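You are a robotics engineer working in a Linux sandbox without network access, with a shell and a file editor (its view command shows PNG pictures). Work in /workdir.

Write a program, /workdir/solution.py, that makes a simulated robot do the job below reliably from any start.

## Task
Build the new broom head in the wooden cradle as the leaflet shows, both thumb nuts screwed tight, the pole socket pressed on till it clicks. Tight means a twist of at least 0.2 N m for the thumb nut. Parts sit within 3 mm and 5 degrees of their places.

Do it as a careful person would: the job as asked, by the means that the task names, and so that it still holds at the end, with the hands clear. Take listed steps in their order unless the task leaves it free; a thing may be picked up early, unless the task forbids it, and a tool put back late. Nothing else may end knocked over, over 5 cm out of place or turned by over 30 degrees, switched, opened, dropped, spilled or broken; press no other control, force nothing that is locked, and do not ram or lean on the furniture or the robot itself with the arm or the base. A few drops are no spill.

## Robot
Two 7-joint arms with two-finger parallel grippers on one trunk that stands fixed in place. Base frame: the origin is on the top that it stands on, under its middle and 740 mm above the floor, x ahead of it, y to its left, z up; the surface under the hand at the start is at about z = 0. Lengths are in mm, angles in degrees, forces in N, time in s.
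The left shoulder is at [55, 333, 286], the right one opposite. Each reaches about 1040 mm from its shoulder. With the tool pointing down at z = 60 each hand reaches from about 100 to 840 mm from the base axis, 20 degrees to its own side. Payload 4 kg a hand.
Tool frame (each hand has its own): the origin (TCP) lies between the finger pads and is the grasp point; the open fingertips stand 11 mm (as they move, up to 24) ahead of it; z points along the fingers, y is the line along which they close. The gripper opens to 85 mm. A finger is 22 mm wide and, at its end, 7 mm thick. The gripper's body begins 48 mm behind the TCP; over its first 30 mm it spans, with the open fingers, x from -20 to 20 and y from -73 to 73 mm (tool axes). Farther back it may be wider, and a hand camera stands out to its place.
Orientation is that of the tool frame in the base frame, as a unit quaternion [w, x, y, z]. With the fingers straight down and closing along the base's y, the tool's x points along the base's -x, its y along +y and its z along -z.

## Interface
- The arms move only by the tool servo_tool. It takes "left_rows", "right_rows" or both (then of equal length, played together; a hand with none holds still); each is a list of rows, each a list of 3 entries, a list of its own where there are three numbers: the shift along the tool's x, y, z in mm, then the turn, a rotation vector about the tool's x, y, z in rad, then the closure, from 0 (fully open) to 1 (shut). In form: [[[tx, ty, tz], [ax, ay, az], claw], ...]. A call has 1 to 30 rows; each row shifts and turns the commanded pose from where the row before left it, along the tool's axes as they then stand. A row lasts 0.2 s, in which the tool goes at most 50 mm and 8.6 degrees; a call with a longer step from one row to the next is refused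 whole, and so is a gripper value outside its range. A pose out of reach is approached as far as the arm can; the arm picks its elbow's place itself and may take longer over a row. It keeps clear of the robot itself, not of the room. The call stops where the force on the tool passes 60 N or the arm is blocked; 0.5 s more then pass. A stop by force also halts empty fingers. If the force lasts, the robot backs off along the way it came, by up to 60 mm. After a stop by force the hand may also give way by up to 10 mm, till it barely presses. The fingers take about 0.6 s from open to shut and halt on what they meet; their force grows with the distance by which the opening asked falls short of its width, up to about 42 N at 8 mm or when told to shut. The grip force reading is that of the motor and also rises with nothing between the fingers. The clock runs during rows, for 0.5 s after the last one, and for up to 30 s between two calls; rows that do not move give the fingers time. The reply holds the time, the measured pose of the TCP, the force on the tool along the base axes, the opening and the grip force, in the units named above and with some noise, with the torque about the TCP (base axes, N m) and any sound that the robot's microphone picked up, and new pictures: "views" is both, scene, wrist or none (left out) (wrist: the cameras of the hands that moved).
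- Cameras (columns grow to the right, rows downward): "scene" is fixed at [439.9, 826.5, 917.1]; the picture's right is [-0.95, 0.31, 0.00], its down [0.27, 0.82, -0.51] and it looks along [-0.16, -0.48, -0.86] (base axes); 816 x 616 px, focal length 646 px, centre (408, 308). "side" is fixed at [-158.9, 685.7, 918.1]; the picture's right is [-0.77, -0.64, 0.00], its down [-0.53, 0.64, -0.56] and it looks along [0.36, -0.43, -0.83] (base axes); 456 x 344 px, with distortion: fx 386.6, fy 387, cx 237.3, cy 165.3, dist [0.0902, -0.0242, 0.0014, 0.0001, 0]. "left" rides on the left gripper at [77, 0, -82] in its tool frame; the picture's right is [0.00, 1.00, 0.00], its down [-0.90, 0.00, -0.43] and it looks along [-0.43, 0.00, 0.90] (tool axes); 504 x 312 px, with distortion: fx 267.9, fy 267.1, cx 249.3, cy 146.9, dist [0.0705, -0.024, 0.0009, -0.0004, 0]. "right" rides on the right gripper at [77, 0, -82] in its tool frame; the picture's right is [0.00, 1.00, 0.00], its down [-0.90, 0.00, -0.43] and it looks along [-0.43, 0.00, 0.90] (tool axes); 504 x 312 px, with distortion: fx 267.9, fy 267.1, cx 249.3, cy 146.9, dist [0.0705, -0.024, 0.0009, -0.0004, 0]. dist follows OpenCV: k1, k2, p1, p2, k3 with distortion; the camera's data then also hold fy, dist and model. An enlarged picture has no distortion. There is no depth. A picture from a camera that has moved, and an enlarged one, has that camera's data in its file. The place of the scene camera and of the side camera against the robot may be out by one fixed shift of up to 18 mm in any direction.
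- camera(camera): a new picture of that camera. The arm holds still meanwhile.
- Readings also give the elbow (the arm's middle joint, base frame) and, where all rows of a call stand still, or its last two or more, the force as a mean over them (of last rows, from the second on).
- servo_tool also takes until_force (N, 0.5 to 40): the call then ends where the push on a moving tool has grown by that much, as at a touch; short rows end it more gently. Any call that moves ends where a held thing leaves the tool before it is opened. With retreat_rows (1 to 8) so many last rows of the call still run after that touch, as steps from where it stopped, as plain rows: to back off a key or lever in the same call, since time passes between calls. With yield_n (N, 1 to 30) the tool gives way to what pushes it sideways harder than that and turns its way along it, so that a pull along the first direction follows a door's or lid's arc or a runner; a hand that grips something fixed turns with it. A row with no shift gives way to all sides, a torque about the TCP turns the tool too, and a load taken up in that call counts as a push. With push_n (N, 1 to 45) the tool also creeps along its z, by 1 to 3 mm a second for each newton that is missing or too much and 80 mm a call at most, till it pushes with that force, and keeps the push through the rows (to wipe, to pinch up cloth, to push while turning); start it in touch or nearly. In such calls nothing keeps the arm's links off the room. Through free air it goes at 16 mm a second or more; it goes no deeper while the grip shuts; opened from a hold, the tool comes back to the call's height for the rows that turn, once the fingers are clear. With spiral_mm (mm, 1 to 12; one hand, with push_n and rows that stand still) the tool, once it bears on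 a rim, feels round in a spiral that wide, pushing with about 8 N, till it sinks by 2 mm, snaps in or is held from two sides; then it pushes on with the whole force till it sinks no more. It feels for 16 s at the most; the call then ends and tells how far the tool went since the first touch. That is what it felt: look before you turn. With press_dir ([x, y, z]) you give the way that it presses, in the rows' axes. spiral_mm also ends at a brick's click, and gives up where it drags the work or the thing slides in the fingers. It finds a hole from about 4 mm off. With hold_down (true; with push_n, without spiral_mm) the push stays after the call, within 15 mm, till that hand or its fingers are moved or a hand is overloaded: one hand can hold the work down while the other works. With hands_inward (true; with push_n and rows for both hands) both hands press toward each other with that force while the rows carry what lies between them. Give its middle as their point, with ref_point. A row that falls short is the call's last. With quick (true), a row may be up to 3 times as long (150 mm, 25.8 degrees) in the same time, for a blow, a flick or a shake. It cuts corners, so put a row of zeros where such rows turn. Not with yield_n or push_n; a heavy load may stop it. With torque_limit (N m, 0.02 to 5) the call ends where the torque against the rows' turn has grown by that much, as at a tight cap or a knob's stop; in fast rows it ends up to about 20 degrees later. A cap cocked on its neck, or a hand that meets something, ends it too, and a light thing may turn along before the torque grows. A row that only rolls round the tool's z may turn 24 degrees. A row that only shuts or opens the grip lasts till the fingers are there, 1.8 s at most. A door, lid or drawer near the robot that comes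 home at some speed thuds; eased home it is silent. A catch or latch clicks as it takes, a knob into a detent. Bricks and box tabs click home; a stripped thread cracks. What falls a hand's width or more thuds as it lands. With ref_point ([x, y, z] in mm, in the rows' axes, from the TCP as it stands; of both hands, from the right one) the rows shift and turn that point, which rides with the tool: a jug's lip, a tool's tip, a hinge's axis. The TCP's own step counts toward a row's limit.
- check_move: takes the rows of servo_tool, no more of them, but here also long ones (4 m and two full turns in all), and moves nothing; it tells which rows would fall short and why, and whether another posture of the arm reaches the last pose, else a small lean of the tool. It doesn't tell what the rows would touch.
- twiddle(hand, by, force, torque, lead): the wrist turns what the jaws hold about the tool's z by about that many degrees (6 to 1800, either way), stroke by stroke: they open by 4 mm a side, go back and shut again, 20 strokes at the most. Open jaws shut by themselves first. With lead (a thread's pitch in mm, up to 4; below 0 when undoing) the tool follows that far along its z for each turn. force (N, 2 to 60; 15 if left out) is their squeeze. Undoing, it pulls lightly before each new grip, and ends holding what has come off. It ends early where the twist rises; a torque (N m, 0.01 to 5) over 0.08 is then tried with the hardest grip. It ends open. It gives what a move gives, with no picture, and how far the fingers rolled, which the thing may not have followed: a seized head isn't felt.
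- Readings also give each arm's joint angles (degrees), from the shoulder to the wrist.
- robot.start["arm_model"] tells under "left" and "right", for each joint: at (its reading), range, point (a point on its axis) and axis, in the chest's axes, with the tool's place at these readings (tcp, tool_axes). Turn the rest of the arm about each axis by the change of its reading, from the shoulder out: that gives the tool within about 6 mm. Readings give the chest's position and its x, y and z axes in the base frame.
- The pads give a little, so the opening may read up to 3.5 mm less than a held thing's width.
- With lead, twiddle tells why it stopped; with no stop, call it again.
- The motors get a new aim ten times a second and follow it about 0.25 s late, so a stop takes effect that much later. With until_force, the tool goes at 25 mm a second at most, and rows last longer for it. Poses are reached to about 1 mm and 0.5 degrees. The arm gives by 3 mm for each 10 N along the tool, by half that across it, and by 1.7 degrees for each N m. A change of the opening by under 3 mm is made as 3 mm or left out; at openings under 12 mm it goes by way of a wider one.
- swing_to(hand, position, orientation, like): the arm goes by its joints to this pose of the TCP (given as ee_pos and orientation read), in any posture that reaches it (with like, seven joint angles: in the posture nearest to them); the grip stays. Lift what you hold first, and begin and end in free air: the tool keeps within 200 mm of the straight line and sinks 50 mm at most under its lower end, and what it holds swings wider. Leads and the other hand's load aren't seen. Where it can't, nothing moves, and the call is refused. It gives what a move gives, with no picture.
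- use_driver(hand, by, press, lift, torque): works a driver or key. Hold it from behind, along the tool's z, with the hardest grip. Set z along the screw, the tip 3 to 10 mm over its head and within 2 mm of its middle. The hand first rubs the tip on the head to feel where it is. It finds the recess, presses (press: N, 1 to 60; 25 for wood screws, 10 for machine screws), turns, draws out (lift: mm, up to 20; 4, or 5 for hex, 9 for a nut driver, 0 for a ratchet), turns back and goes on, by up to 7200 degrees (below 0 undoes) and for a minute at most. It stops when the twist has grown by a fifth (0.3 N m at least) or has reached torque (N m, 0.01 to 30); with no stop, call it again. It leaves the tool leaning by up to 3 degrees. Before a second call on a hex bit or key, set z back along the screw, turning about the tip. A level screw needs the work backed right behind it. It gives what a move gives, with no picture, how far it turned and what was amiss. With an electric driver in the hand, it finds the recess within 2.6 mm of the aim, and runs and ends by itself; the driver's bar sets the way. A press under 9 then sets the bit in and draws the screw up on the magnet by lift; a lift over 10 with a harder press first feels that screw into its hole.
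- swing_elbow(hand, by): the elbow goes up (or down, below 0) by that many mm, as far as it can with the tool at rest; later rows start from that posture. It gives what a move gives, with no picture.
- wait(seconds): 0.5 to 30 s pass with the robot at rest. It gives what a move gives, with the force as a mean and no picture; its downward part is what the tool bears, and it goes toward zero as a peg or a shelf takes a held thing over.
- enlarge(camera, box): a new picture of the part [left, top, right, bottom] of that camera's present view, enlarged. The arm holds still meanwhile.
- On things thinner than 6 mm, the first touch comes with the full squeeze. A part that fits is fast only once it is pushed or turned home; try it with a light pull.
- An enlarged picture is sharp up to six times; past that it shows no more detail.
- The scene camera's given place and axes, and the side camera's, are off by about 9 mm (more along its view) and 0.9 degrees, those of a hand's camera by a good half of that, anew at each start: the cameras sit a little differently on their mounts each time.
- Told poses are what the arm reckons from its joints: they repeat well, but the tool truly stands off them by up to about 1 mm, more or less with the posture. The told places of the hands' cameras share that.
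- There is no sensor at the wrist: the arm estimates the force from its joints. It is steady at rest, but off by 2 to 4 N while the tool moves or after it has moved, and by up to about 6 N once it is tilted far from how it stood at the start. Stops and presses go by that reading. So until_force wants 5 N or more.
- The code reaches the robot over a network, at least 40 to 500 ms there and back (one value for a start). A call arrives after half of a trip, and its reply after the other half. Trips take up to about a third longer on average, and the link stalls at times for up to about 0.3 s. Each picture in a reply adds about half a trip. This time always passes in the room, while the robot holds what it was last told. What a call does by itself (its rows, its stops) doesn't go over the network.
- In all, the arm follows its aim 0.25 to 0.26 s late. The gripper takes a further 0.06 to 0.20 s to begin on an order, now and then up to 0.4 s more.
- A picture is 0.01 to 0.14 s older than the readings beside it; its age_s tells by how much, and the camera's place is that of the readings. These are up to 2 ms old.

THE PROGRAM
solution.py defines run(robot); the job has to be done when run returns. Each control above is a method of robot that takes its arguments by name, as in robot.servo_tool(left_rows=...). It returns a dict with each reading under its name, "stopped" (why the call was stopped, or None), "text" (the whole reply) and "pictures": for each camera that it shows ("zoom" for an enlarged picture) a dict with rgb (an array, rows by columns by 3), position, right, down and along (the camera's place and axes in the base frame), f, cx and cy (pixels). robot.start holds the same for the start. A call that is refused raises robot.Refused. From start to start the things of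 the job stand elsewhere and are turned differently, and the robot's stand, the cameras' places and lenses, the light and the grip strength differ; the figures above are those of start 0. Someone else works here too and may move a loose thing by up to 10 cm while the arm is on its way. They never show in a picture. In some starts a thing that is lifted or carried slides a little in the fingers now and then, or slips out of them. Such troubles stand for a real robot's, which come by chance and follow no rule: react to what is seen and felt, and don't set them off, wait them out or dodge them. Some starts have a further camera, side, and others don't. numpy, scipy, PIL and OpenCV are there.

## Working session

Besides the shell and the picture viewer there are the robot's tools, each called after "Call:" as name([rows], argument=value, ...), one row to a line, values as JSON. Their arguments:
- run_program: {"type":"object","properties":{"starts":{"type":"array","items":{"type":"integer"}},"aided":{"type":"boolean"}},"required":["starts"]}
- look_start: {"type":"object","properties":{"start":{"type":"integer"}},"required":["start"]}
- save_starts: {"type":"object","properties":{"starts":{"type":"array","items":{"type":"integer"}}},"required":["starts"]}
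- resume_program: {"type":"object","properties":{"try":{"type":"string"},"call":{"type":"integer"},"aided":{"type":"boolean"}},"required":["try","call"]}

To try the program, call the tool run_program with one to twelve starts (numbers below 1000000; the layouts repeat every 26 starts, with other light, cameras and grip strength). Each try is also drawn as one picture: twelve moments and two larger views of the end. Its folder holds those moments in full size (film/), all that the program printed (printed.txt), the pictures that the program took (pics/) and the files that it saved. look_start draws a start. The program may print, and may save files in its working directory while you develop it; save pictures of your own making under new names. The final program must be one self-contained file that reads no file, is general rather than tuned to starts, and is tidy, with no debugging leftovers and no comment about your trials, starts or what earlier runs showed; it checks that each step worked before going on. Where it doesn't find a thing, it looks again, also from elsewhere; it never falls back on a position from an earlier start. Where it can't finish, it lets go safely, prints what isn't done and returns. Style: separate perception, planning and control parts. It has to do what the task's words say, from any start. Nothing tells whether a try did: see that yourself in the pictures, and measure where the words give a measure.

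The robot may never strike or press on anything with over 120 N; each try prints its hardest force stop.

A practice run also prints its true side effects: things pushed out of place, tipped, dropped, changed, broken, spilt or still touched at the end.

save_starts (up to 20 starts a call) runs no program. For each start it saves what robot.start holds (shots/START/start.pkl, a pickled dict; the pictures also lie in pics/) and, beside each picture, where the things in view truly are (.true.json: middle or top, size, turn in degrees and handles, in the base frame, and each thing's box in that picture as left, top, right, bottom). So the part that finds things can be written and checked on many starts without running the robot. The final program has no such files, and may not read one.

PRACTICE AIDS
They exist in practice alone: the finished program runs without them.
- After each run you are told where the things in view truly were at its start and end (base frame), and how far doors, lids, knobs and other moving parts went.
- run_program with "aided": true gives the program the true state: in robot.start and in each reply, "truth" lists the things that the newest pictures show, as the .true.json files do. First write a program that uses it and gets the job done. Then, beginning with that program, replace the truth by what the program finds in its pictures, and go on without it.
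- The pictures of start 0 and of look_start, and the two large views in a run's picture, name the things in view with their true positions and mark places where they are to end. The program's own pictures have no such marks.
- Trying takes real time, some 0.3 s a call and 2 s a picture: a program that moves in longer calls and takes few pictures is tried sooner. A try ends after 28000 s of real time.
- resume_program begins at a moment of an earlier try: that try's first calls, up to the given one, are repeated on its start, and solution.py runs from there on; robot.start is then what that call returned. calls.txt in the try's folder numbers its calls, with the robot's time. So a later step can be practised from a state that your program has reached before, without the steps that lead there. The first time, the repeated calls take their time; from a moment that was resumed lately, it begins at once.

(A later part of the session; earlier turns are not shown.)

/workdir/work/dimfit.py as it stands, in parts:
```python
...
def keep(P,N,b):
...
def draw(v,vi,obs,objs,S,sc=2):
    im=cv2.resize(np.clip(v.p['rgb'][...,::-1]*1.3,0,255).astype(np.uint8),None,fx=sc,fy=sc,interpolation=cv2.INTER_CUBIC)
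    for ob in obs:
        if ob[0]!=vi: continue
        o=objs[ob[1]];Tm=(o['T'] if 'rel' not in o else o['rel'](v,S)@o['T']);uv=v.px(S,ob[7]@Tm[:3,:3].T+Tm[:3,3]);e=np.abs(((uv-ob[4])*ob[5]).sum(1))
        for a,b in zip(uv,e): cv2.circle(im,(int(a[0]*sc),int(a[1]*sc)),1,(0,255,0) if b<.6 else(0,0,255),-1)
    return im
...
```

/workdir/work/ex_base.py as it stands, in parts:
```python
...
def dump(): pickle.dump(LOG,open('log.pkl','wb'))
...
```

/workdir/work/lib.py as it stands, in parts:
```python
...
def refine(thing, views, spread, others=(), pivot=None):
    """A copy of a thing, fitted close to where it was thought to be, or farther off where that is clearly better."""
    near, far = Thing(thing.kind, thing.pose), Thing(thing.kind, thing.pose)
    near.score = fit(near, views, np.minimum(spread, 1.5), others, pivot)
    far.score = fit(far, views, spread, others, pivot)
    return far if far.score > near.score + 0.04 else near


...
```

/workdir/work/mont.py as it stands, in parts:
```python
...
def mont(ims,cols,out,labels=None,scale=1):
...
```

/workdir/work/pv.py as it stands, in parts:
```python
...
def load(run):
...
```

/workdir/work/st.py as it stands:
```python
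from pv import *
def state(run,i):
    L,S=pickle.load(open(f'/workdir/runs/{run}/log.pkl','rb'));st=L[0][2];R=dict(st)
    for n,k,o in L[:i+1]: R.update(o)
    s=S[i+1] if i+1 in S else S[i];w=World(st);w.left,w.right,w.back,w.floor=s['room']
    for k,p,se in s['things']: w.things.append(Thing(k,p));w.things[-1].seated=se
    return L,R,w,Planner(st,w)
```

```bash
cd /workdir/work; grep -h "inspect socket" ../runs/038_*/notes.txt | cut -c1-150; cat > q7.py <<'E'
from st import *
ims=[];keep=[]
for run,ids in (('038_start534',(372,375)),('038_start626',(374,377)),('038_start598',(369,372))):
    L,views,_=load(run)
    for v in views:
        if v.i in ids:
            T=[t for t in v.things if t.kind=='socket'][0];s=refine(T,[v],[6,6,0,0,0,0],[t for t in v.things if t is not T]);ims.append(draw(v,[s]));v._colours=v._coloured_for=None;keep.append(v)
pickle.dump(keep,open('/tmp/sock.pkl','wb'))
mont(ims,3,'m.png',['']*len(ims),0.9)
E
python3 q7.py
```

```text
[351] inspect socket r True sup 0.72 mid [ 383.9 -242.8   15.4] moved [ 0.2  0.   0.4  0.  -0.1  0. ] TRUE-EST [ 0.1 -0.2 -0.4]
[354] inspect socket r True sup 0.66 mid [ 384.3 -242.9   15.4] moved [ 0.1 -0.  -0.4  0.  -0.   0. ] TRUE-EST [-0.3 -0.1 -0.4]
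[372] inspect socket l True sup 0.48 mid [ 397.9 -480.9   14.8] moved [ 1.7  0.   0.5  0.   0.3 -0. ] TRUE-EST [ 0.1 -0.1  0.2]
[375] inspect socket l True sup 0.57 mid [ 397.8 -481.    14.8] moved [ 0.1 -0.  -0.1 -0.  -0.   0. ] TRUE-EST [0.2 0.  0.2]
[345] inspect socket r True sup 0.70 mid [ 381.9 -404.7   15.6] moved [-0.6  0.1  1.4  0.  -0.2  0. ] TRUE-EST [-0.9  1.7 -0.6]
[348] inspect socket r True sup 0.77 mid [ 382.  -404.4   15.6] moved [ 0.3 -0.  -0.1  0.  -0.   0. ] TRUE-EST [-1.   1.4 -0.6]
[346] inspect socket r True sup 0.69 mid [ 420.  -295.9   15.3] moved [ 0.2 -0.  -0.   0.   0.1 -0. ] TRUE-EST [ 0.  -0.1 -0.3]
[349] inspect socket r True sup 0.67 mid [ 419.7 -295.8   15.3] moved [ 0.1  0.   0.3  0.  -0.1  0. ] TRUE-EST [ 0.3 -0.2 -0.3]
[368] inspect socket l True sup 0.64 mid [ 278.7 -441.9   14.8] moved [ 2.  -0.  -0.9  0.  -0.3  0. ] TRUE-EST [-0.7 -0.1  0.2]
[371] inspect socket l True sup 0.66 mid [ 279.1 -442.2   14.8] moved [-0.1 -0.  -0.4 -0.   0.1 -0. ] TRUE-EST [-1.1  0.2  0.2]
[344] inspect socket r True sup 0.70 mid [530.5  52.5  15.2] moved [ 0.   0.   0.1  0.   0.4 -0. ] TRUE-EST [ 0.5  0.5 -0.2]
[347] inspect socket r True sup 0.71 mid [530.3  52.7  15.2] moved [ 0.  -0.  -0.2  0.   0.  -0. ] TRUE-EST [ 0.7  0.3 -0.2]
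[366] inspect socket l True sup 0.58 mid [ 398.7 -161.7   14.9] moved [ 1.5  0.   1.2 -0.  -0.5  0. ] TRUE-EST [ 1.3 -0.3  0.1]
[369] inspect socket l True sup 0.56 mid [ 399.  -161.2   14.9] moved [-0.1 -0.  -0.2 -0.  -0.9  0. ] TRUE-EST [ 1.  -0.8  0.1]
[374] inspect socket l True sup 0.46 mid [398.2 160.7  14.9] moved [-0.5  0.   0.3  0.   0.3 -0. ] TRUE-EST [-0.2  0.3  0.1]
[377] inspect socket l True sup 0.56 mid [398.1 160.8  14.9] moved [ 0.4  0.   0.1  0.  -0.5  0. ] TRUE-EST [-0.1  0.2  0.1]
[429] inspect socket l True sup 0.69 mid [356.1 155.   15.3] moved [-0.3  0.   0.2  0.   0.  -0. ] TRUE-EST [-0.1  0.  -0.3]
[432] inspect socket l True sup 0.70 mid [356.2 155.1  15.3] moved [ 0.1 -0.  -0.1  0.  -0.1  0. ] TRUE-EST [-0.2 -0.1 -0.3]
[465] inspect socket r True sup 0.82 mid [317.8 178.6  14.9] moved [ 0.2  0.   0.2  0.  -0.2  0. ] TRUE-EST [ 0.2  0.4 -0.9] tilt 93/93
[468] inspect socket r True sup 0.80 mid [317.3 178.7  14.9] moved [-0.5  0.   0.   0.   0.  -0. ] TRUE-EST [ 0.7  0.3 -0.9] tilt 93/93
[503] inspect socket l True sup 0.61 mid [ 319.7 -159.9   15.3] moved [-0.3  0.   0.   0.   0.3 -0. ] TRUE-EST [ 0.3 -0.1 -1.3] tilt 93/93
[506] inspect socket l True sup 0.73 mid [ 319.6 -159.9   15.3] moved [ 0.   0.   0.1  0.   0.  -0. ] TRUE-EST [ 0.4 -0.1 -1.3] tilt 93/93
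```

View /workdir/work/m.png

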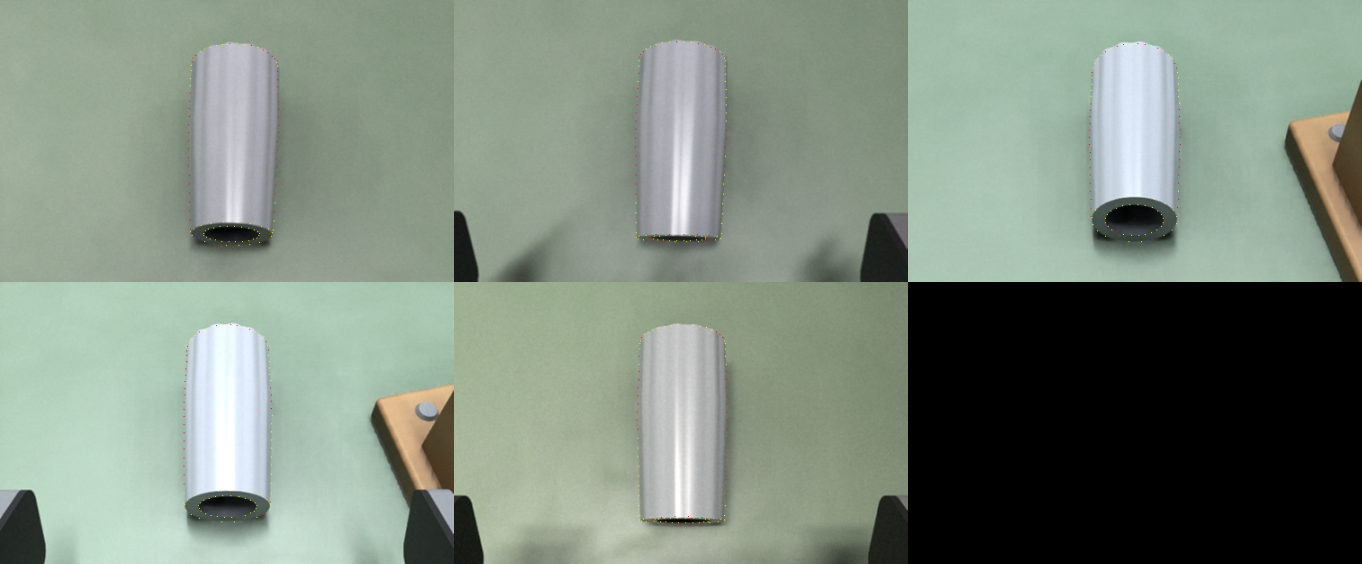

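```bash
cd /workdir; ls; wc -l src/*; cat work/build.sh; cat src/50_scout.py
```

```text
pics
runs
shots
solution.py
src
start0
work
   197 src/00_geometry.py
   192 src/10_parts.py
   391 src/20_perception.py
   279 src/25_fallen.py
   255 src/30_planning.py
   397 src/35_grasps.py
   198 src/40_control.py
   226 src/50_scout.py
   424 src/60_job.py
  2559 total
#!/bin/bash
# build.sh [exp file] : dev build ; build.sh final : clean build
cd /workdir
if [ "$1" = final ]; then cat src/*.py > solution.py; else cat src/*.py $1 > solution.py; sed '/#HOOKS/r work/hooks.py' work/dev.py >> solution.py; fi
cat src/*.py > work/lib.py
python3 -c "import ast;ast.parse(open('solution.py').read())"
# ======================================================================================
# Looking round
# ======================================================================================

COUNTS = {"leaflet": 1, "carton": 1, "cradle": 1, "frame": 1, "cover": 1, "strip": 1, "block": 4, "socket": 1,
          "nut": 2}
# Stations (eye, target) for looking over the table; y counts toward the hand's own side.
FIRST_STATIONS = [((340, 130, 520), (450, 100, 0)), ((340, 230, 520), (370, 490, 0)), ((400, 230, 500), (200, 260, 0))]
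FURTHER_STATIONS = [((300, 20, 480), (200, 60, 0)), ((300, 330, 480), (520, 330, 0)), ((380, 280, 480), (230, 560, 0))]
LEAST_SUPPORT = 0.45
FALLEN_SUPPORT = 0.58


class Scout:
    """Takes the hand cameras round the table and keeps the world up to date."""

    def __init__(self, rig, world):
        self.rig, self.world = rig, world
        self.cameras = {hand: Camera() for hand in HANDS}

    def _view(self, hand, picture):
        arm, other = self.rig.arms[hand], self.rig.arms[other_hand(hand)]
        robot = np.r_[MAST_BALLS, self.rig.planner.body(hand, arm.joints)[:15],
                      self.rig.planner.body(other.hand, other.joints, other.width)] * (1, 1, 1, 0.9)
        if arm.measured[2, 3] > 240:
            self.cameras[hand].learn_cast(picture["rgb"])
        return View(picture, self.cameras[hand], arm.measured, arm.width, robot)

    def view(self, hand):
        return self._view(hand, self.rig.arms[hand].picture())

    def zoom(self, hand, whole, points, margin):
        """An enlarged view of points that show in the whole view just taken."""
        box = whole.box_round(points, margin)
        if box[2] - box[0] > 0.8 * whole.size[0]:
            return whole
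        return View(self.rig.arms[hand].picture(box), whole.camera, whole.tool, self.rig.arms[hand].width, whole.robot)

    def view_from(self, hand, poses, least_gap=12):
        """The view from the easiest of the tool poses in a list, or no view where none can be reached."""
        self.rig.park(other_hand(hand))
        try:
            self.rig.travel(hand, self.rig.ranked(hand, poses, least_gap))
        except NoWay:
            return []
        return [self.view(hand)]

    # ---- The whole table

    def overlook(self, stations, views):
        """Adds views from the stations to the given ones."""
        for hand, side in zip(HANDS, (1, -1)):
            for station in stations:
                eye, target = np.multiply(station, (1, side, 1))
                views += self.view_from(hand, [camera_pose(eye, target, heading)
                                               for heading in (0, 25, -25, 155, 180, 205)])
        return views

    def take_stock(self, views, bounds=None):
        """Adds the missing things that the views show, and returns the kinds that are still missing."""
        world = self.world
        for kind, count in COUNTS.items():
            known = [thing for thing in world.things if thing.kind in COUNTS]
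            if len(world.all(kind)) < count:
                found = identify(kind, views, bounds or world.bounds(), known, count - len(world.all(kind)))
                world.things += found
                if found and kind + " holder" in SHAPES and not world.all(kind + " holder"):
                    world.things.append(holder_of(kind + " holder", found, views))
        return [kind for kind, count in COUNTS.items() if len(world.all(kind)) < count]

    def calibrate(self, hand, overviews):
        """Turns the hand over the empty cradle to learn how its camera sits, and returns the new views."""
        cradle, views = self.world.all("cradle")[0], []
        for heading, along, height in [(-135, 0, 250), (-45, 0, 160), (45, 0, 250), (135, 0, 160),
                                       (90, 70, 200), (-90, -70, 200)]:
            for extra in (0, 60, 140):
                pose = cradle.pose @ shift(along, 0, height + extra) @ turn("z", heading) @ DOWN
                found = self.view_from(hand, [pose @ turn("x", lean) for lean in (0, -12, 12)])
                views += found
                if found:
                    break
        earlier = [view for view in overviews if view.camera is self.cameras[hand]]
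        if calibrate(views + earlier, cradle, self.world.besides(cradle)) < 0.5:
            raise Trouble(f"the {hand} camera could not be calibrated on the cradle")
        return views

    def survey(self):
        """Finds all the things on the table and calibrates both cameras."""
        views = [self._view(hand, self.rig.robot.start["pictures"][hand]) for hand in HANDS]
        for stations in (FIRST_STATIONS, FURTHER_STATIONS):
            self.world.things = []
            self.world.widen(*table_extent(self.overlook(stations, views)))
            if not self.take_stock(views):
                break
        if not (self.world.all("cradle") and self.world.all("leaflet")):
            raise Trouble("the cradle and the leaflet were not both found")
        self.world.floor = 0.0
        for hand in HANDS[::-1]:
            views += self.calibrate(hand, views)
        self.world.things = self.world.all("cradle")
        self.take_stock(views)

    # ---- Single things

    def _adopt(self, thing, seen):
        thing.score = seen.score
        if seen.score > LEAST_SUPPORT:
            thing.pose = seen.pose
        return seen.score > LEAST_SUPPORT

    def inspect(self, hand, thing):
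        """Refines the place of a thing in front of the hand; False where it is not seen there."""
        whole, others = self.view(hand), self.world.besides(thing)
        spread = [6, 6, 0, 0, 0, 0 if thing.kind in ROUND and abs(thing.pose[2, 2]) > 0.9 else 5]
        seen = refine(thing, [self.zoom(hand, whole, thing.corners, 12)], spread, others)
        return not (thing.kind in ("frame", "cover") and seems_slid(seen, whole, others)) and self._adopt(thing, seen)

    def line_up(self, hand, base):
        """Refines the place of the part under the hand."""
        self._adopt(base, refine(base, [self.view(hand)], [3, 3, 0, 0, 0, 1], self.world.besides(base)))

    def look_round(self, hand, point, distance, lean, count, thing=None):
        """Yields up to count views of a point from well apart, the easiest first; the thing must show in them."""
        self.rig.park(other_hand(hand))
        other = self.rig.arms[other_hand(hand)]
        robot = np.r_[MAST_BALLS, self.rig.planner.body(other.hand, other.joints, other.width)]
        eyes = {heading: point + distance * (turn("z", heading) @ turn("y", lean))[:3, 2]
                for heading in range(0, 360, 20)}
        if thing:
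            shares = {heading: in_sight(thing, eye, self.world.besides(thing), robot) for heading, eye in eyes.items()}
            eyes = {heading: eye for heading, eye in eyes.items() if shares[heading] > 0.5 * max(shares.values())}
        for _ in range(count):
            poses = [camera_pose(eye, point, heading + roll) for heading, eye in eyes.items()
                     for roll in (0, 45, -45, 90, -90, 180)]
            for view in self.view_from(hand, poses, least_gap=22):
                side = unit((view.eye - point)[:2])
                eyes = {heading: eye for heading, eye in eyes.items() if unit((eye - point)[:2]) @ side < 0.3}
                yield view

    def side_views(self, hand, thing, distance, margin):
        """Enlarged views of a thing from two sides."""
        return [self.zoom(hand, whole, thing.corners, margin)
                for whole in self.look_round(hand, thing.middle, distance, 50, 2, thing)]

    def examine(self, hand, thing):
        """Measures the whole pose of a thing from two sides; False where it is not seen there."""
        views, pivot = self.side_views(hand, thing, 280, 16), thing.pose @ shift(*thing.shape.middle)
        spread = [4, 4, 14, 5, 5, 0] if thing.kind in ROUND else [4, 4, 14, 7, 3, 2]
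        return self._adopt(thing, refine(thing, views, spread, self.world.besides(thing), pivot))

    def tell_ends(self, hand, thing):
        """Finds out which way round a lying socket is."""
        views, others = self.side_views(hand, thing, 280, 12), self.world.besides(thing)
        turned = Thing(thing.kind, shift(*thing.middle) @ turn("z", 180) @ shift(*-thing.middle) @ thing.pose)
        return self._adopt(thing, max((refine(guess, views, [6, 6, 1, 0, 0, 6], others) for guess in (thing, turned)),
                                      key=lambda guess: guess.score))

    def watch(self, hand, thing, base=None):
        """Lets the other hand measure where a held thing is: against the part under it, where one is given."""
        views = self.side_views(other_hand(hand), thing, 360, 30)
        pads = self.rig.arms[hand].measured @ shift(z=12)
        seen = refine(thing, views, [10, 2, 12, 1, 8, 1], self.world.besides(thing), pads)
        seen_base = base and refine(base, views, [3, 3, 1, 0, 0, 1], self.world.besides(base, thing))
        if base and seen_base.score > LEAST_SUPPORT:
            seen.pose = base.pose @ inverse(seen_base.pose) @ seen.pose
        return self._adopt(thing, seen)

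    # ---- Things that are not where they were

    def missing(self, kind):
        return len(self.world.all(kind)) < COUNTS[kind]

    def search(self, hand, point):
        """Looks again round a point, and over the whole table if a loose thing is still missing then."""
        world = self.world
        views = list(self.look_round(hand, np.r_[point[:2], 0], 430, 20, 3))
        for kind in SEATS:
            doubted = [thing for thing in world.loose(kind)
                       if not thing.fallen and np.linalg.norm(thing.middle[:2] - point[:2]) < 200]
            world.things = world.besides(*doubted, *(world.all(kind + " holder") if doubted else []))
        if set(self.take_stock(views, world.bounds(point, 260))) & set(SEATS):
            self.take_stock(self.overlook(FIRST_STATIONS + FURTHER_STATIONS, views))

    def look_closely(self, guess):
        """The part as it seems to lie in close views of a guess."""
        hand, known, views = nearest_hand(guess), self.world.things, []
        for whole in self.look_round(hand, guess.middle, 300, 45, 3, guess):
            views.append(self.zoom(hand, whole, guess.corners, 25))
        if not views:
            return Thing(guess.kind, guess.pose)
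        reach = np.linalg.norm(guess.shape.high - guess.shape.low) / 2 + 35
        closer = find_anyhow(guess.kind, views, self.world.bounds(guess.middle, reach), known)
        return pin_down([Thing(guess.kind, guess.pose), *closer], views, known)

    def make_sure(self, guess):
        """The fallen part as it lies, where a close look is sure of it or two such looks agree; else None."""
        thing, agreed = self.look_closely(guess), False
        if LEAST_SUPPORT < thing.score <= FALLEN_SUPPORT and thing.kind not in ROUND and thing.pose[2, 2] < 0.9:
            first, thing = thing, self.look_closely(thing)
            agreed = thing.score > LEAST_SUPPORT and alike(first, thing)
        thing.fallen = thing.examined = True
        return thing if agreed or thing.score > FALLEN_SUPPORT else None

    def _guesses(self, hand, kind, point, likely):
        """Yields guesses of a lost part: in the likely poses, round a point, and then all over the table."""
        world, tried = self.world, []
        views = list(self.look_round(hand, np.r_[point[:2], 30], 430, 35, 3))
        for reach, most in ((260, 2), (np.inf, 6)):
            if np.isinf(reach):
                self.overlook(FIRST_STATIONS + FURTHER_STATIONS, views)
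            yield from find_in_place(kind, views, world.things, likely)[:1]
            for guess in find_anyhow(kind, views, world.bounds(point, reach), world.things):
                if len(tried) < most and all(np.linalg.norm(guess.middle - spot) > 40 for spot in tried):
                    tried.append(guess.middle)
                    yield guess

    def find_fallen(self, hand, kind, point, likely):
        """Seeks a part that may lie anyhow, and adds it to the world; None where it is not found."""
        for guess in self._guesses(hand, kind, point, likely):
            thing = self.make_sure(guess)
            if thing:
                self.world.things.append(thing)
                return thing
        return None
```

```bash
cd /workdir; cat src/60_job.py
```

```text
# ======================================================================================
# The job
# ======================================================================================

NUT_TORQUE = 0.4
PRESS_FORCES = (20, 30, 38, 45)
ATTEMPTS = 12
MOST_BUMPS = 3


class Builder:
    """Puts the broom head together, part by part."""

    def __init__(self, robot):
        self.world = World(robot.start)
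        self.rig = Rig(robot, self.world)
        self.scout = Scout(self.rig, self.world)
        self.hand = HANDS[0]
        self.thing = None  # the part being worked on
        self.held = None  # its pose in the tool frame
        self.to_do = [(kind, place) for kind, (_, places) in SEATS.items() for place in places]

    @property
    def arm(self):
        return self.rig.arms[self.hand]

    def base_of(self, kind):
        return self.world.all(SEATS[kind][0])[0]

    def seat(self, kind, place):
        return self.base_of(kind).pose @ shift(*place)

    def hand_costs(self):
        return {hand: 0.0 if hand == self.hand else 0.7 for hand in HANDS}

    # ---- Taking and setting down

    def face(self, hand, tool, joints):
        """Brings an open hand to where it looks at the part from behind a tool pose."""
        self.rig.park(other_hand(hand))
        self.rig.arms[hand].grip(85)
        self.rig.travel(hand, [(tool @ shift(z=-LOOK_BACK), joints)])

    def approach(self, reach):
        """Comes up to the part, looking from afar and from near; False where it has to be planned anew."""
        thing, known, self.hand = self.thing, self.thing.pose, reach.hand
        self.face(reach.hand, known @ reach.grasp.pose, reach.joints)
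        for back in (55, LOOK_BACK, None):
            seen = self.scout.inspect(self.hand, thing)
            if seen and max(difference(known, thing.pose)) > 12:
                return False
            if seen and back != 55:
                return True
            if not seen and back != LOOK_BACK:
                raise Trouble(f"the {thing.kind} is not where it was")
            self.arm.move(thing.pose @ reach.grasp.pose @ shift(z=-back))

    def close_on(self, thing, reach):
        """Grips the part in front of a hand, which becomes the working one."""
        arm, grasp = self.rig.arms[reach.hand], reach.grasp
        tool = thing.pose @ grasp.pose
        arm.closure = closure_for(opening_for(grasp.width))
        arm.move(tool @ shift(z=-45), rest=2)
        arm.move(tool @ shift(z=-30), speed=40)
        if arm.home_in(tool, speed=25, until_force=10)["stopped"] and difference(arm.measured, tool)[0] > 3:
            raise Trouble(f"the fingers met something on their way to the {thing.kind}")
        arm.grip(0)
        if abs(arm.width - grasp.width) > 3.5 or arm.width < 1.5:
            raise Trouble(f"the fingers did not close on the {thing.kind}")
        self.hand, arm.held_width = reach.hand, arm.width
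        self.held = motion(step_of(inverse(arm.measured) @ tool) * (1, 0, 1, 0, 1, 0)) @ inverse(grasp.pose)

    def pick(self, reach):
        """Takes and lifts the part in front of the hand."""
        self.close_on(self.thing, reach)
        self.thing.origins.append(self.thing.pose)
        self.lift(lift_way(self.thing, self.world))

    def lift(self, way):
        """Raises the held part by the shifts of a way, gently at first."""
        arm, start = self.arm, self.arm.aim
        for step in way:
            gentle = start[:3, 3] + step - arm.aim[:3, 3]
            arm.move(shift(*gentle * min(1, 35 / np.linalg.norm(gentle))) @ arm.aim, speed=50)
            if np.linalg.norm(gentle) > 35:
                arm.move(shift(*step) @ start)
        self.thing.pose = arm.aim @ self.held

    def lift_clear(self):
        self.thing.pose = self.arm.aim @ self.held
        self.lift(lift_way(self.thing, self.world)[-1:] * UPWARD)

    def carry(self, goals):
        """Swings the held part to the first goal (tool pose, joint angles) there is a way to; returns its index."""
        thing, balls = self.thing, self.thing.shape.balls()
        self.world.things.remove(thing)
        self.rig.loads[self.hand] = np.c_[carry(self.held, balls[:, :3]), balls[:, 3]]
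        try:
            return self.rig.travel(self.hand, goals)
        finally:
            thing.pose = self.arm.measured @ self.held
            self.world.things.append(thing)
            self.rig.loads[self.hand] = np.zeros((0, 4))

    def carry_over(self, goals):
        """Takes the held part over the easiest of the goal poses, and returns that one."""
        arm, kind, options = self.arm, self.thing.kind, []
        surroundings = self.rig.surroundings(self.hand, [self.thing])
        for goal in goals:
            tool = goal @ inverse(self.held)
            costs, joints = landing_postures(self.rig.planner, self.hand, kind, tool, arm.width, surroundings, slack=2)
            if len(costs):
                costs = costs + np.abs(joints - arm.joints).max(1) / 120
                options.append((costs.min(), goal, hover(kind, tool), joints[costs.argmin()]))
        options.sort(key=lambda option: option[0])
        return options[self.carry([option[2:] for option in options])][1]

    def hand_over(self, handling, grasp):
        """Passes the held part to the other hand, and returns that one's grasp."""
        giver, taker, thing = self.arm, self.rig.arms[other_hand(self.hand)], self.thing
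        ways = handling.meetings(giver.hand, grasp._replace(pose=inverse(self.held)))
        self.carry([(tool, joints) for cost, tool, joints in ways if np.isfinite(cost)])
        if not self.measure_hold():
            raise Trouble(f"the {thing.kind} was not seen in the fingers")
        options = handling.second_grasps(taker.hand, grasp._replace(pose=inverse(self.held)))
        reach = handling.takeover(taker.hand, options, thing.pose, giver.joints, giver.width)
        if not reach.hand:
            raise NoWay(f"the other hand cannot get at the {thing.kind}")
        self.face(taker.hand, thing.pose @ reach.grasp.pose, reach.joints)
        try:
            self.close_on(thing, reach)
        finally:
            idle = self.rig.arms[other_hand(self.hand)]
            idle.release()
            self.rig.park(idle.hand)
        return reach.grasp

    def lower(self, goal, feel):
        """Lowers the held part till it bears, and returns its height over the goal."""
        arm, depth, tool = self.arm, SEAT_DEPTH[self.thing.kind], goal @ inverse(self.held)
        arm.move(raised(tool, depth + 22))
        arm.move(raised(tool, depth + 5), speed=25, until_force=8)
        height = arm.feel_down(tool) if feel else arm.touch_down(tool)
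        self.thing.pose = arm.measured @ self.held
        return height

    def measure_hold(self, base=None):
        """Learns from the other hand's camera how the part now sits in the fingers; False where that sees nothing."""
        self.thing.pose = self.arm.measured @ self.held
        seen = self.scout.watch(self.hand, self.thing, base)
        self.held = inverse(self.arm.measured) @ self.thing.pose
        return seen

    def insert(self, goal):
        """Brings the held part into its seat. Where it stops off its level, the other hand looks why."""
        thing, base = self.thing, self.base_of(self.thing.kind)
        on_base, press_fit = inverse(base.pose) @ goal, thing.kind == "socket"
        for _ in range(3):
            if thing.kind != "frame":
                self.scout.line_up(self.hand, base)
            goal = base.pose @ on_base
            height = self.lower(goal, feel=True)
            if height < 2.5 and (press_fit or height > -2.5):
                return
            seen = self.measure_hold(base)
            self.rig.park(other_hand(self.hand))
            if thing.sits_in(goal) if seen else press_fit:
                return
            self.lift_clear()
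        raise Trouble(f"the {thing.kind} did not go into its place")

    def set_down(self, goal):
        """Sets the held part down away from the broom head."""
        self.lower(goal, feel=goal[2, 3] > 3 and goal[2, 2] > 0.9)
        self.thing.pose[2, 3] = goal[2, 3]

    def drag(self, reach, goal):
        """Bears on the part in front of the hand with the shut fingertips and draws it to a goal."""
        arm, tool = self.arm, self.thing.pose @ reach.grasp.pose
        arm.closure = 1.0
        arm.move(tool @ shift(z=-45), rest=3)
        arm.move(tool @ shift(z=-16), speed=40)
        arm.home_in(tool @ shift(z=6), speed=10, until_force=6)
        arm.move(raised(arm.measured, -3), speed=10)
        arm.move(goal @ inverse(self.thing.pose) @ arm.aim, speed=25, until_force=18)
        self.thing.pose = goal

    def let_go(self):
        """Frees the working hand: what it holds goes back to where it was taken from, or else straight down."""
        if self.arm.held_width:
            try:
                self.rig.park(other_hand(self.hand))
                self.lift_clear()
                self.set_down(self.carry_over(self.thing.origins))
            except Dropped:
                pass
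            except Trouble:
                self.arm.touch_down(raised(self.arm.measured, -self.thing.corners[:, 2].min()))
        if self.arm.closure:
            self.arm.release(70)

    def choose(self, kind, place):
        """The handling and the plan for the loose part that is easiest to take to a place."""
        for thing in self.world.loose(kind):
            if kind == "socket" and not thing.examined:
                self.thing = thing
                if not self.scout.tell_ends(nearest_hand(thing), thing):
                    raise Trouble(f"the {kind} is not where it was")
                thing.examined = True
        handlings = [Handling(self.rig.planner, thing, self.seat(kind, place)) for thing in self.world.loose(kind)]
        plans = [(handling, handling.plan(self.hand_costs())) for handling in handlings]
        if not any(plan.reach.hand for _, plan in plans):
            self.thing = next(iter(self.world.loose(kind)), None)
            raise NoWay(f"no {kind} was found that a hand can take")
        return min(plans, key=lambda pair: pair[1].reach.cost)

    def bring(self, kind, place):
        """One go at taking a loose part to its place, or to somewhere from which that is easier."""
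        handling, (reach, route, goals) = self.choose(kind, place)
        self.thing = handling.thing
        if not self.approach(reach):
            return
        if route == "drag":
            self.drag(reach, goals[0])
        else:
            self.pick(reach)
        if route == "table":
            self.set_down(self.carry_over(goals))
        if route in ("table", "drag"):
            self.arm.release()
            if self.thing.fallen:
                self.find_again(kind, self.thing.middle, anyhow=True)
            return
        if route == "other hand":
            grasp = self.hand_over(handling, reach.grasp)
            if not (grasp.seating or self.hand_over(handling, grasp).seating):
                raise Trouble(f"no hand got a fit grip on the {kind}")
        self.insert(self.carry_over(goals))
        self.arm.release()
        if not self.scout.examine(self.hand, self.thing):
            raise Trouble(f"the {kind} is not where it was let go")
        self.note_seat(self.thing)
        if not self.thing.seated:
            raise Trouble(f"the {kind} does not sit in its place")

    def note_seat(self, thing):
        """Marks a part as seated if it was seen in one of its places."""
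        for seat in [self.seat(thing.kind, place) for place in SEATS[thing.kind][1]]:
            if thing.sits_in(seat):
                thing.seated = True
                if thing.kind not in ROUND:
                    thing.level(seat[2, 3])

    def find_again(self, kind, point, anyhow):
        """Looks for the part being worked on: as it stood at the start, or else however it may lie."""
        likely = [self.seat(kind, place) for place in SEATS[kind][1] if not self.occupant(kind, place)]
        if anyhow and self.thing in self.world.loose(kind):
            self.world.things.remove(self.thing)
            likely += [self.thing.pose, *self.thing.origins]
        else:
            self.scout.search(self.hand, point)
        if self.scout.missing(kind):
            thing = self.scout.find_fallen(self.hand, kind, point, likely)
            if thing:
                self.note_seat(thing)

    # ---- Screwing and pressing

    def get_over(self, height, width):
        """Brings a hand straight over the seated part, and returns its pose at this height on the part."""
        self.hand, tool, joints = plan_upright(self.rig.planner, self.thing, height, width, self.hand_costs())
        self.face(self.hand, tool, joints)
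        if self.thing.kind == "nut" and not self.scout.inspect(self.hand, self.thing):
            raise Trouble("the nut is not on its stud")
        tool[:2, 3] = self.thing.pose[:2, 3]
        self.arm.closure = closure_for(width)
        self.arm.move(raised(tool, 35), rest=2)
        self.arm.move(raised(tool, 22), speed=40)
        return tool

    def tighten(self):
        """Screws the nut down till the twist rises to the torque."""
        tool = self.get_over(27, 42)
        if self.arm.home_in(tool, speed=25, until_force=10)["stopped"]:
            raise Trouble("the fingers met something on their way to the nut")
        for _ in range(5):
            reason = self.arm.screw(1800, NUT_TORQUE, 1)["stopped"]
            if reason:
                break
        if "torque asked" not in (reason or ""):
            raise Trouble("the nut did not get tight")

    def press(self):
        """Presses the socket down with the shut fingers, harder and harder till it clicks."""
        tool = self.get_over(60 + fingertip(0), 0)
        arm = self.arm
        arm.touch_down(tool)
        if not any("heard: snap" in arm.move(arm.aim, rest=10, push_n=force)["text"] for force in PRESS_FORCES):
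            arm.move(raised(arm.aim, -3), speed=5, rest=3)
        arm.move(raised(arm.measured, 40))

    def fasten(self, place):
        """Screws or presses the seated part home, and looks whether it got there."""
        thing = self.thing
        (self.tighten if thing.kind == "nut" else self.press)()
        self.arm.release()
        home = raised(self.seat(thing.kind, place), -HOME_TRAVEL[thing.kind])
        if not self.scout.examine(self.hand, thing) or thing.off_level(home) > SEATED:
            raise Trouble(f"the {thing.kind} was not seen to be home")

    # ---- Putting things right

    def reseat(self, frame, seat, riders):
        """Lifts the head a little and sets it into the cradle."""
        handling = Handling(self.rig.planner, frame, seat, riders)
        goal = min(handling.seats, key=lambda variant: difference(variant, frame.pose)[1])
        reach = handling.pick_for(frame, [goal], self.hand_costs())
        if not reach.hand:
            raise NoWay("no hand can get at the head")
        self.hand = reach.hand
        self.face(reach.hand, frame.pose @ reach.grasp.pose, reach.joints)
        try:
            self.close_on(frame, reach)
            self.arm.move(raised(self.arm.aim, 12), speed=25)
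            self.arm.move(raised(goal @ inverse(self.held), 16), speed=25)
            self.arm.feel_down(goal @ inverse(self.held))
        finally:
            self.arm.release()
        return goal

    def check_head(self):
        """Looks whether what has been built lies level in the cradle, and sets it back where it has ridden up."""
        parts = [thing for thing in self.world.things if thing.seated]
        if not parts:
            return
        frame, seat = self.base_of("strip"), self.seat("frame", SEATS["frame"][1][0])
        top = next((part for part in parts if part.kind == "cover"), frame)
        places = [inverse(frame.pose) @ part.pose for part in parts]

        def put_head(pose):
            for part, place in zip(parts, places):
                part.pose = pose @ place

        for _ in range(3):
            known = frame.pose
            if not self.scout.examine(self.hand, top):
                raise Trouble("the head is no longer in the cradle")
            put_head(top.pose @ inverse(places[parts.index(top)]))
            try:
                if frame.sits_in(seat):
                    return
                known = self.reseat(frame, seat, [part for part in parts if part.kind not in ROUND])
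            finally:
                put_head(known)
        raise Trouble("the head does not lie level in the cradle")

    def recover(self, kind, trouble, anyhow):
        """After a trouble: frees the hands, checks the head and finds the part again."""
        thing = self.thing
        point = trouble.point if isinstance(trouble, Dropped) else (thing or self.base_of(kind)).middle
        self.let_go()
        self.check_head()
        if thing and thing.seated:
            thing.seated = False
            if self.scout.examine(self.hand, thing):
                self.note_seat(thing)
        if not (thing and thing.seated):
            self.find_again(kind, point, anyhow or bool(thing and (thing.origins or thing.fallen)))

    # ---- The whole job

    def occupant(self, kind, place):
        """The part that is seated at a place, if any."""
        spot = self.seat(kind, place)[:2, 3]
        return next((thing for thing in self.world.all(kind)
                     if thing.seated and np.linalg.norm(thing.pose[:2, 3] - spot) < 10), None)

    def install(self, kind, place):
        """Fills one place, going on from what is then seen where a step does not work out."""
        self.thing, trouble, troubles = None, None, 0
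        for _ in range(ATTEMPTS):
            try:
                if trouble:
                    self.recover(kind, trouble, anyhow=troubles % 2 == 0)
                trouble = None
                if not self.occupant(kind, place):
                    self.bring(kind, place)
                if self.occupant(kind, place):
                    self.thing = self.occupant(kind, place)
                    if kind in HOME_TRAVEL:
                        self.fasten(place)
                    return
            except Trouble as error:
                if self.rig.bumps >= MOST_BUMPS:
                    raise
                print(f"While fitting the {kind}: {error}.")
                trouble, troubles = error, troubles + 1
        raise trouble or Trouble(f"the {kind} could not be brought to its place")

    def build(self):
        self.scout.survey()
        while self.to_do:
            self.install(*self.to_do[0])
            self.to_do.pop(0)
        self.check_head()

    def stand_back(self):
        """Lets go of anything that is held and takes both hands away, as far as that can be done safely."""
        for step in (self.let_go, lambda: self.rig.park(self.hand), lambda: self.rig.park(other_hand(self.hand))):
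            try:
                step()
            except Exception as trouble:
                print(f"While standing back: {trouble}.")


def run(robot):
    builder = Builder(robot)
    try:
        builder.build()
        print("The broom head is built.")
    except Exception as trouble:
        left = ", ".join(kind for kind, _ in builder.to_do) or "the last check of the head"
        print(f"Stopped because {trouble}. Not done: {left}.")
    builder.stand_back()
```

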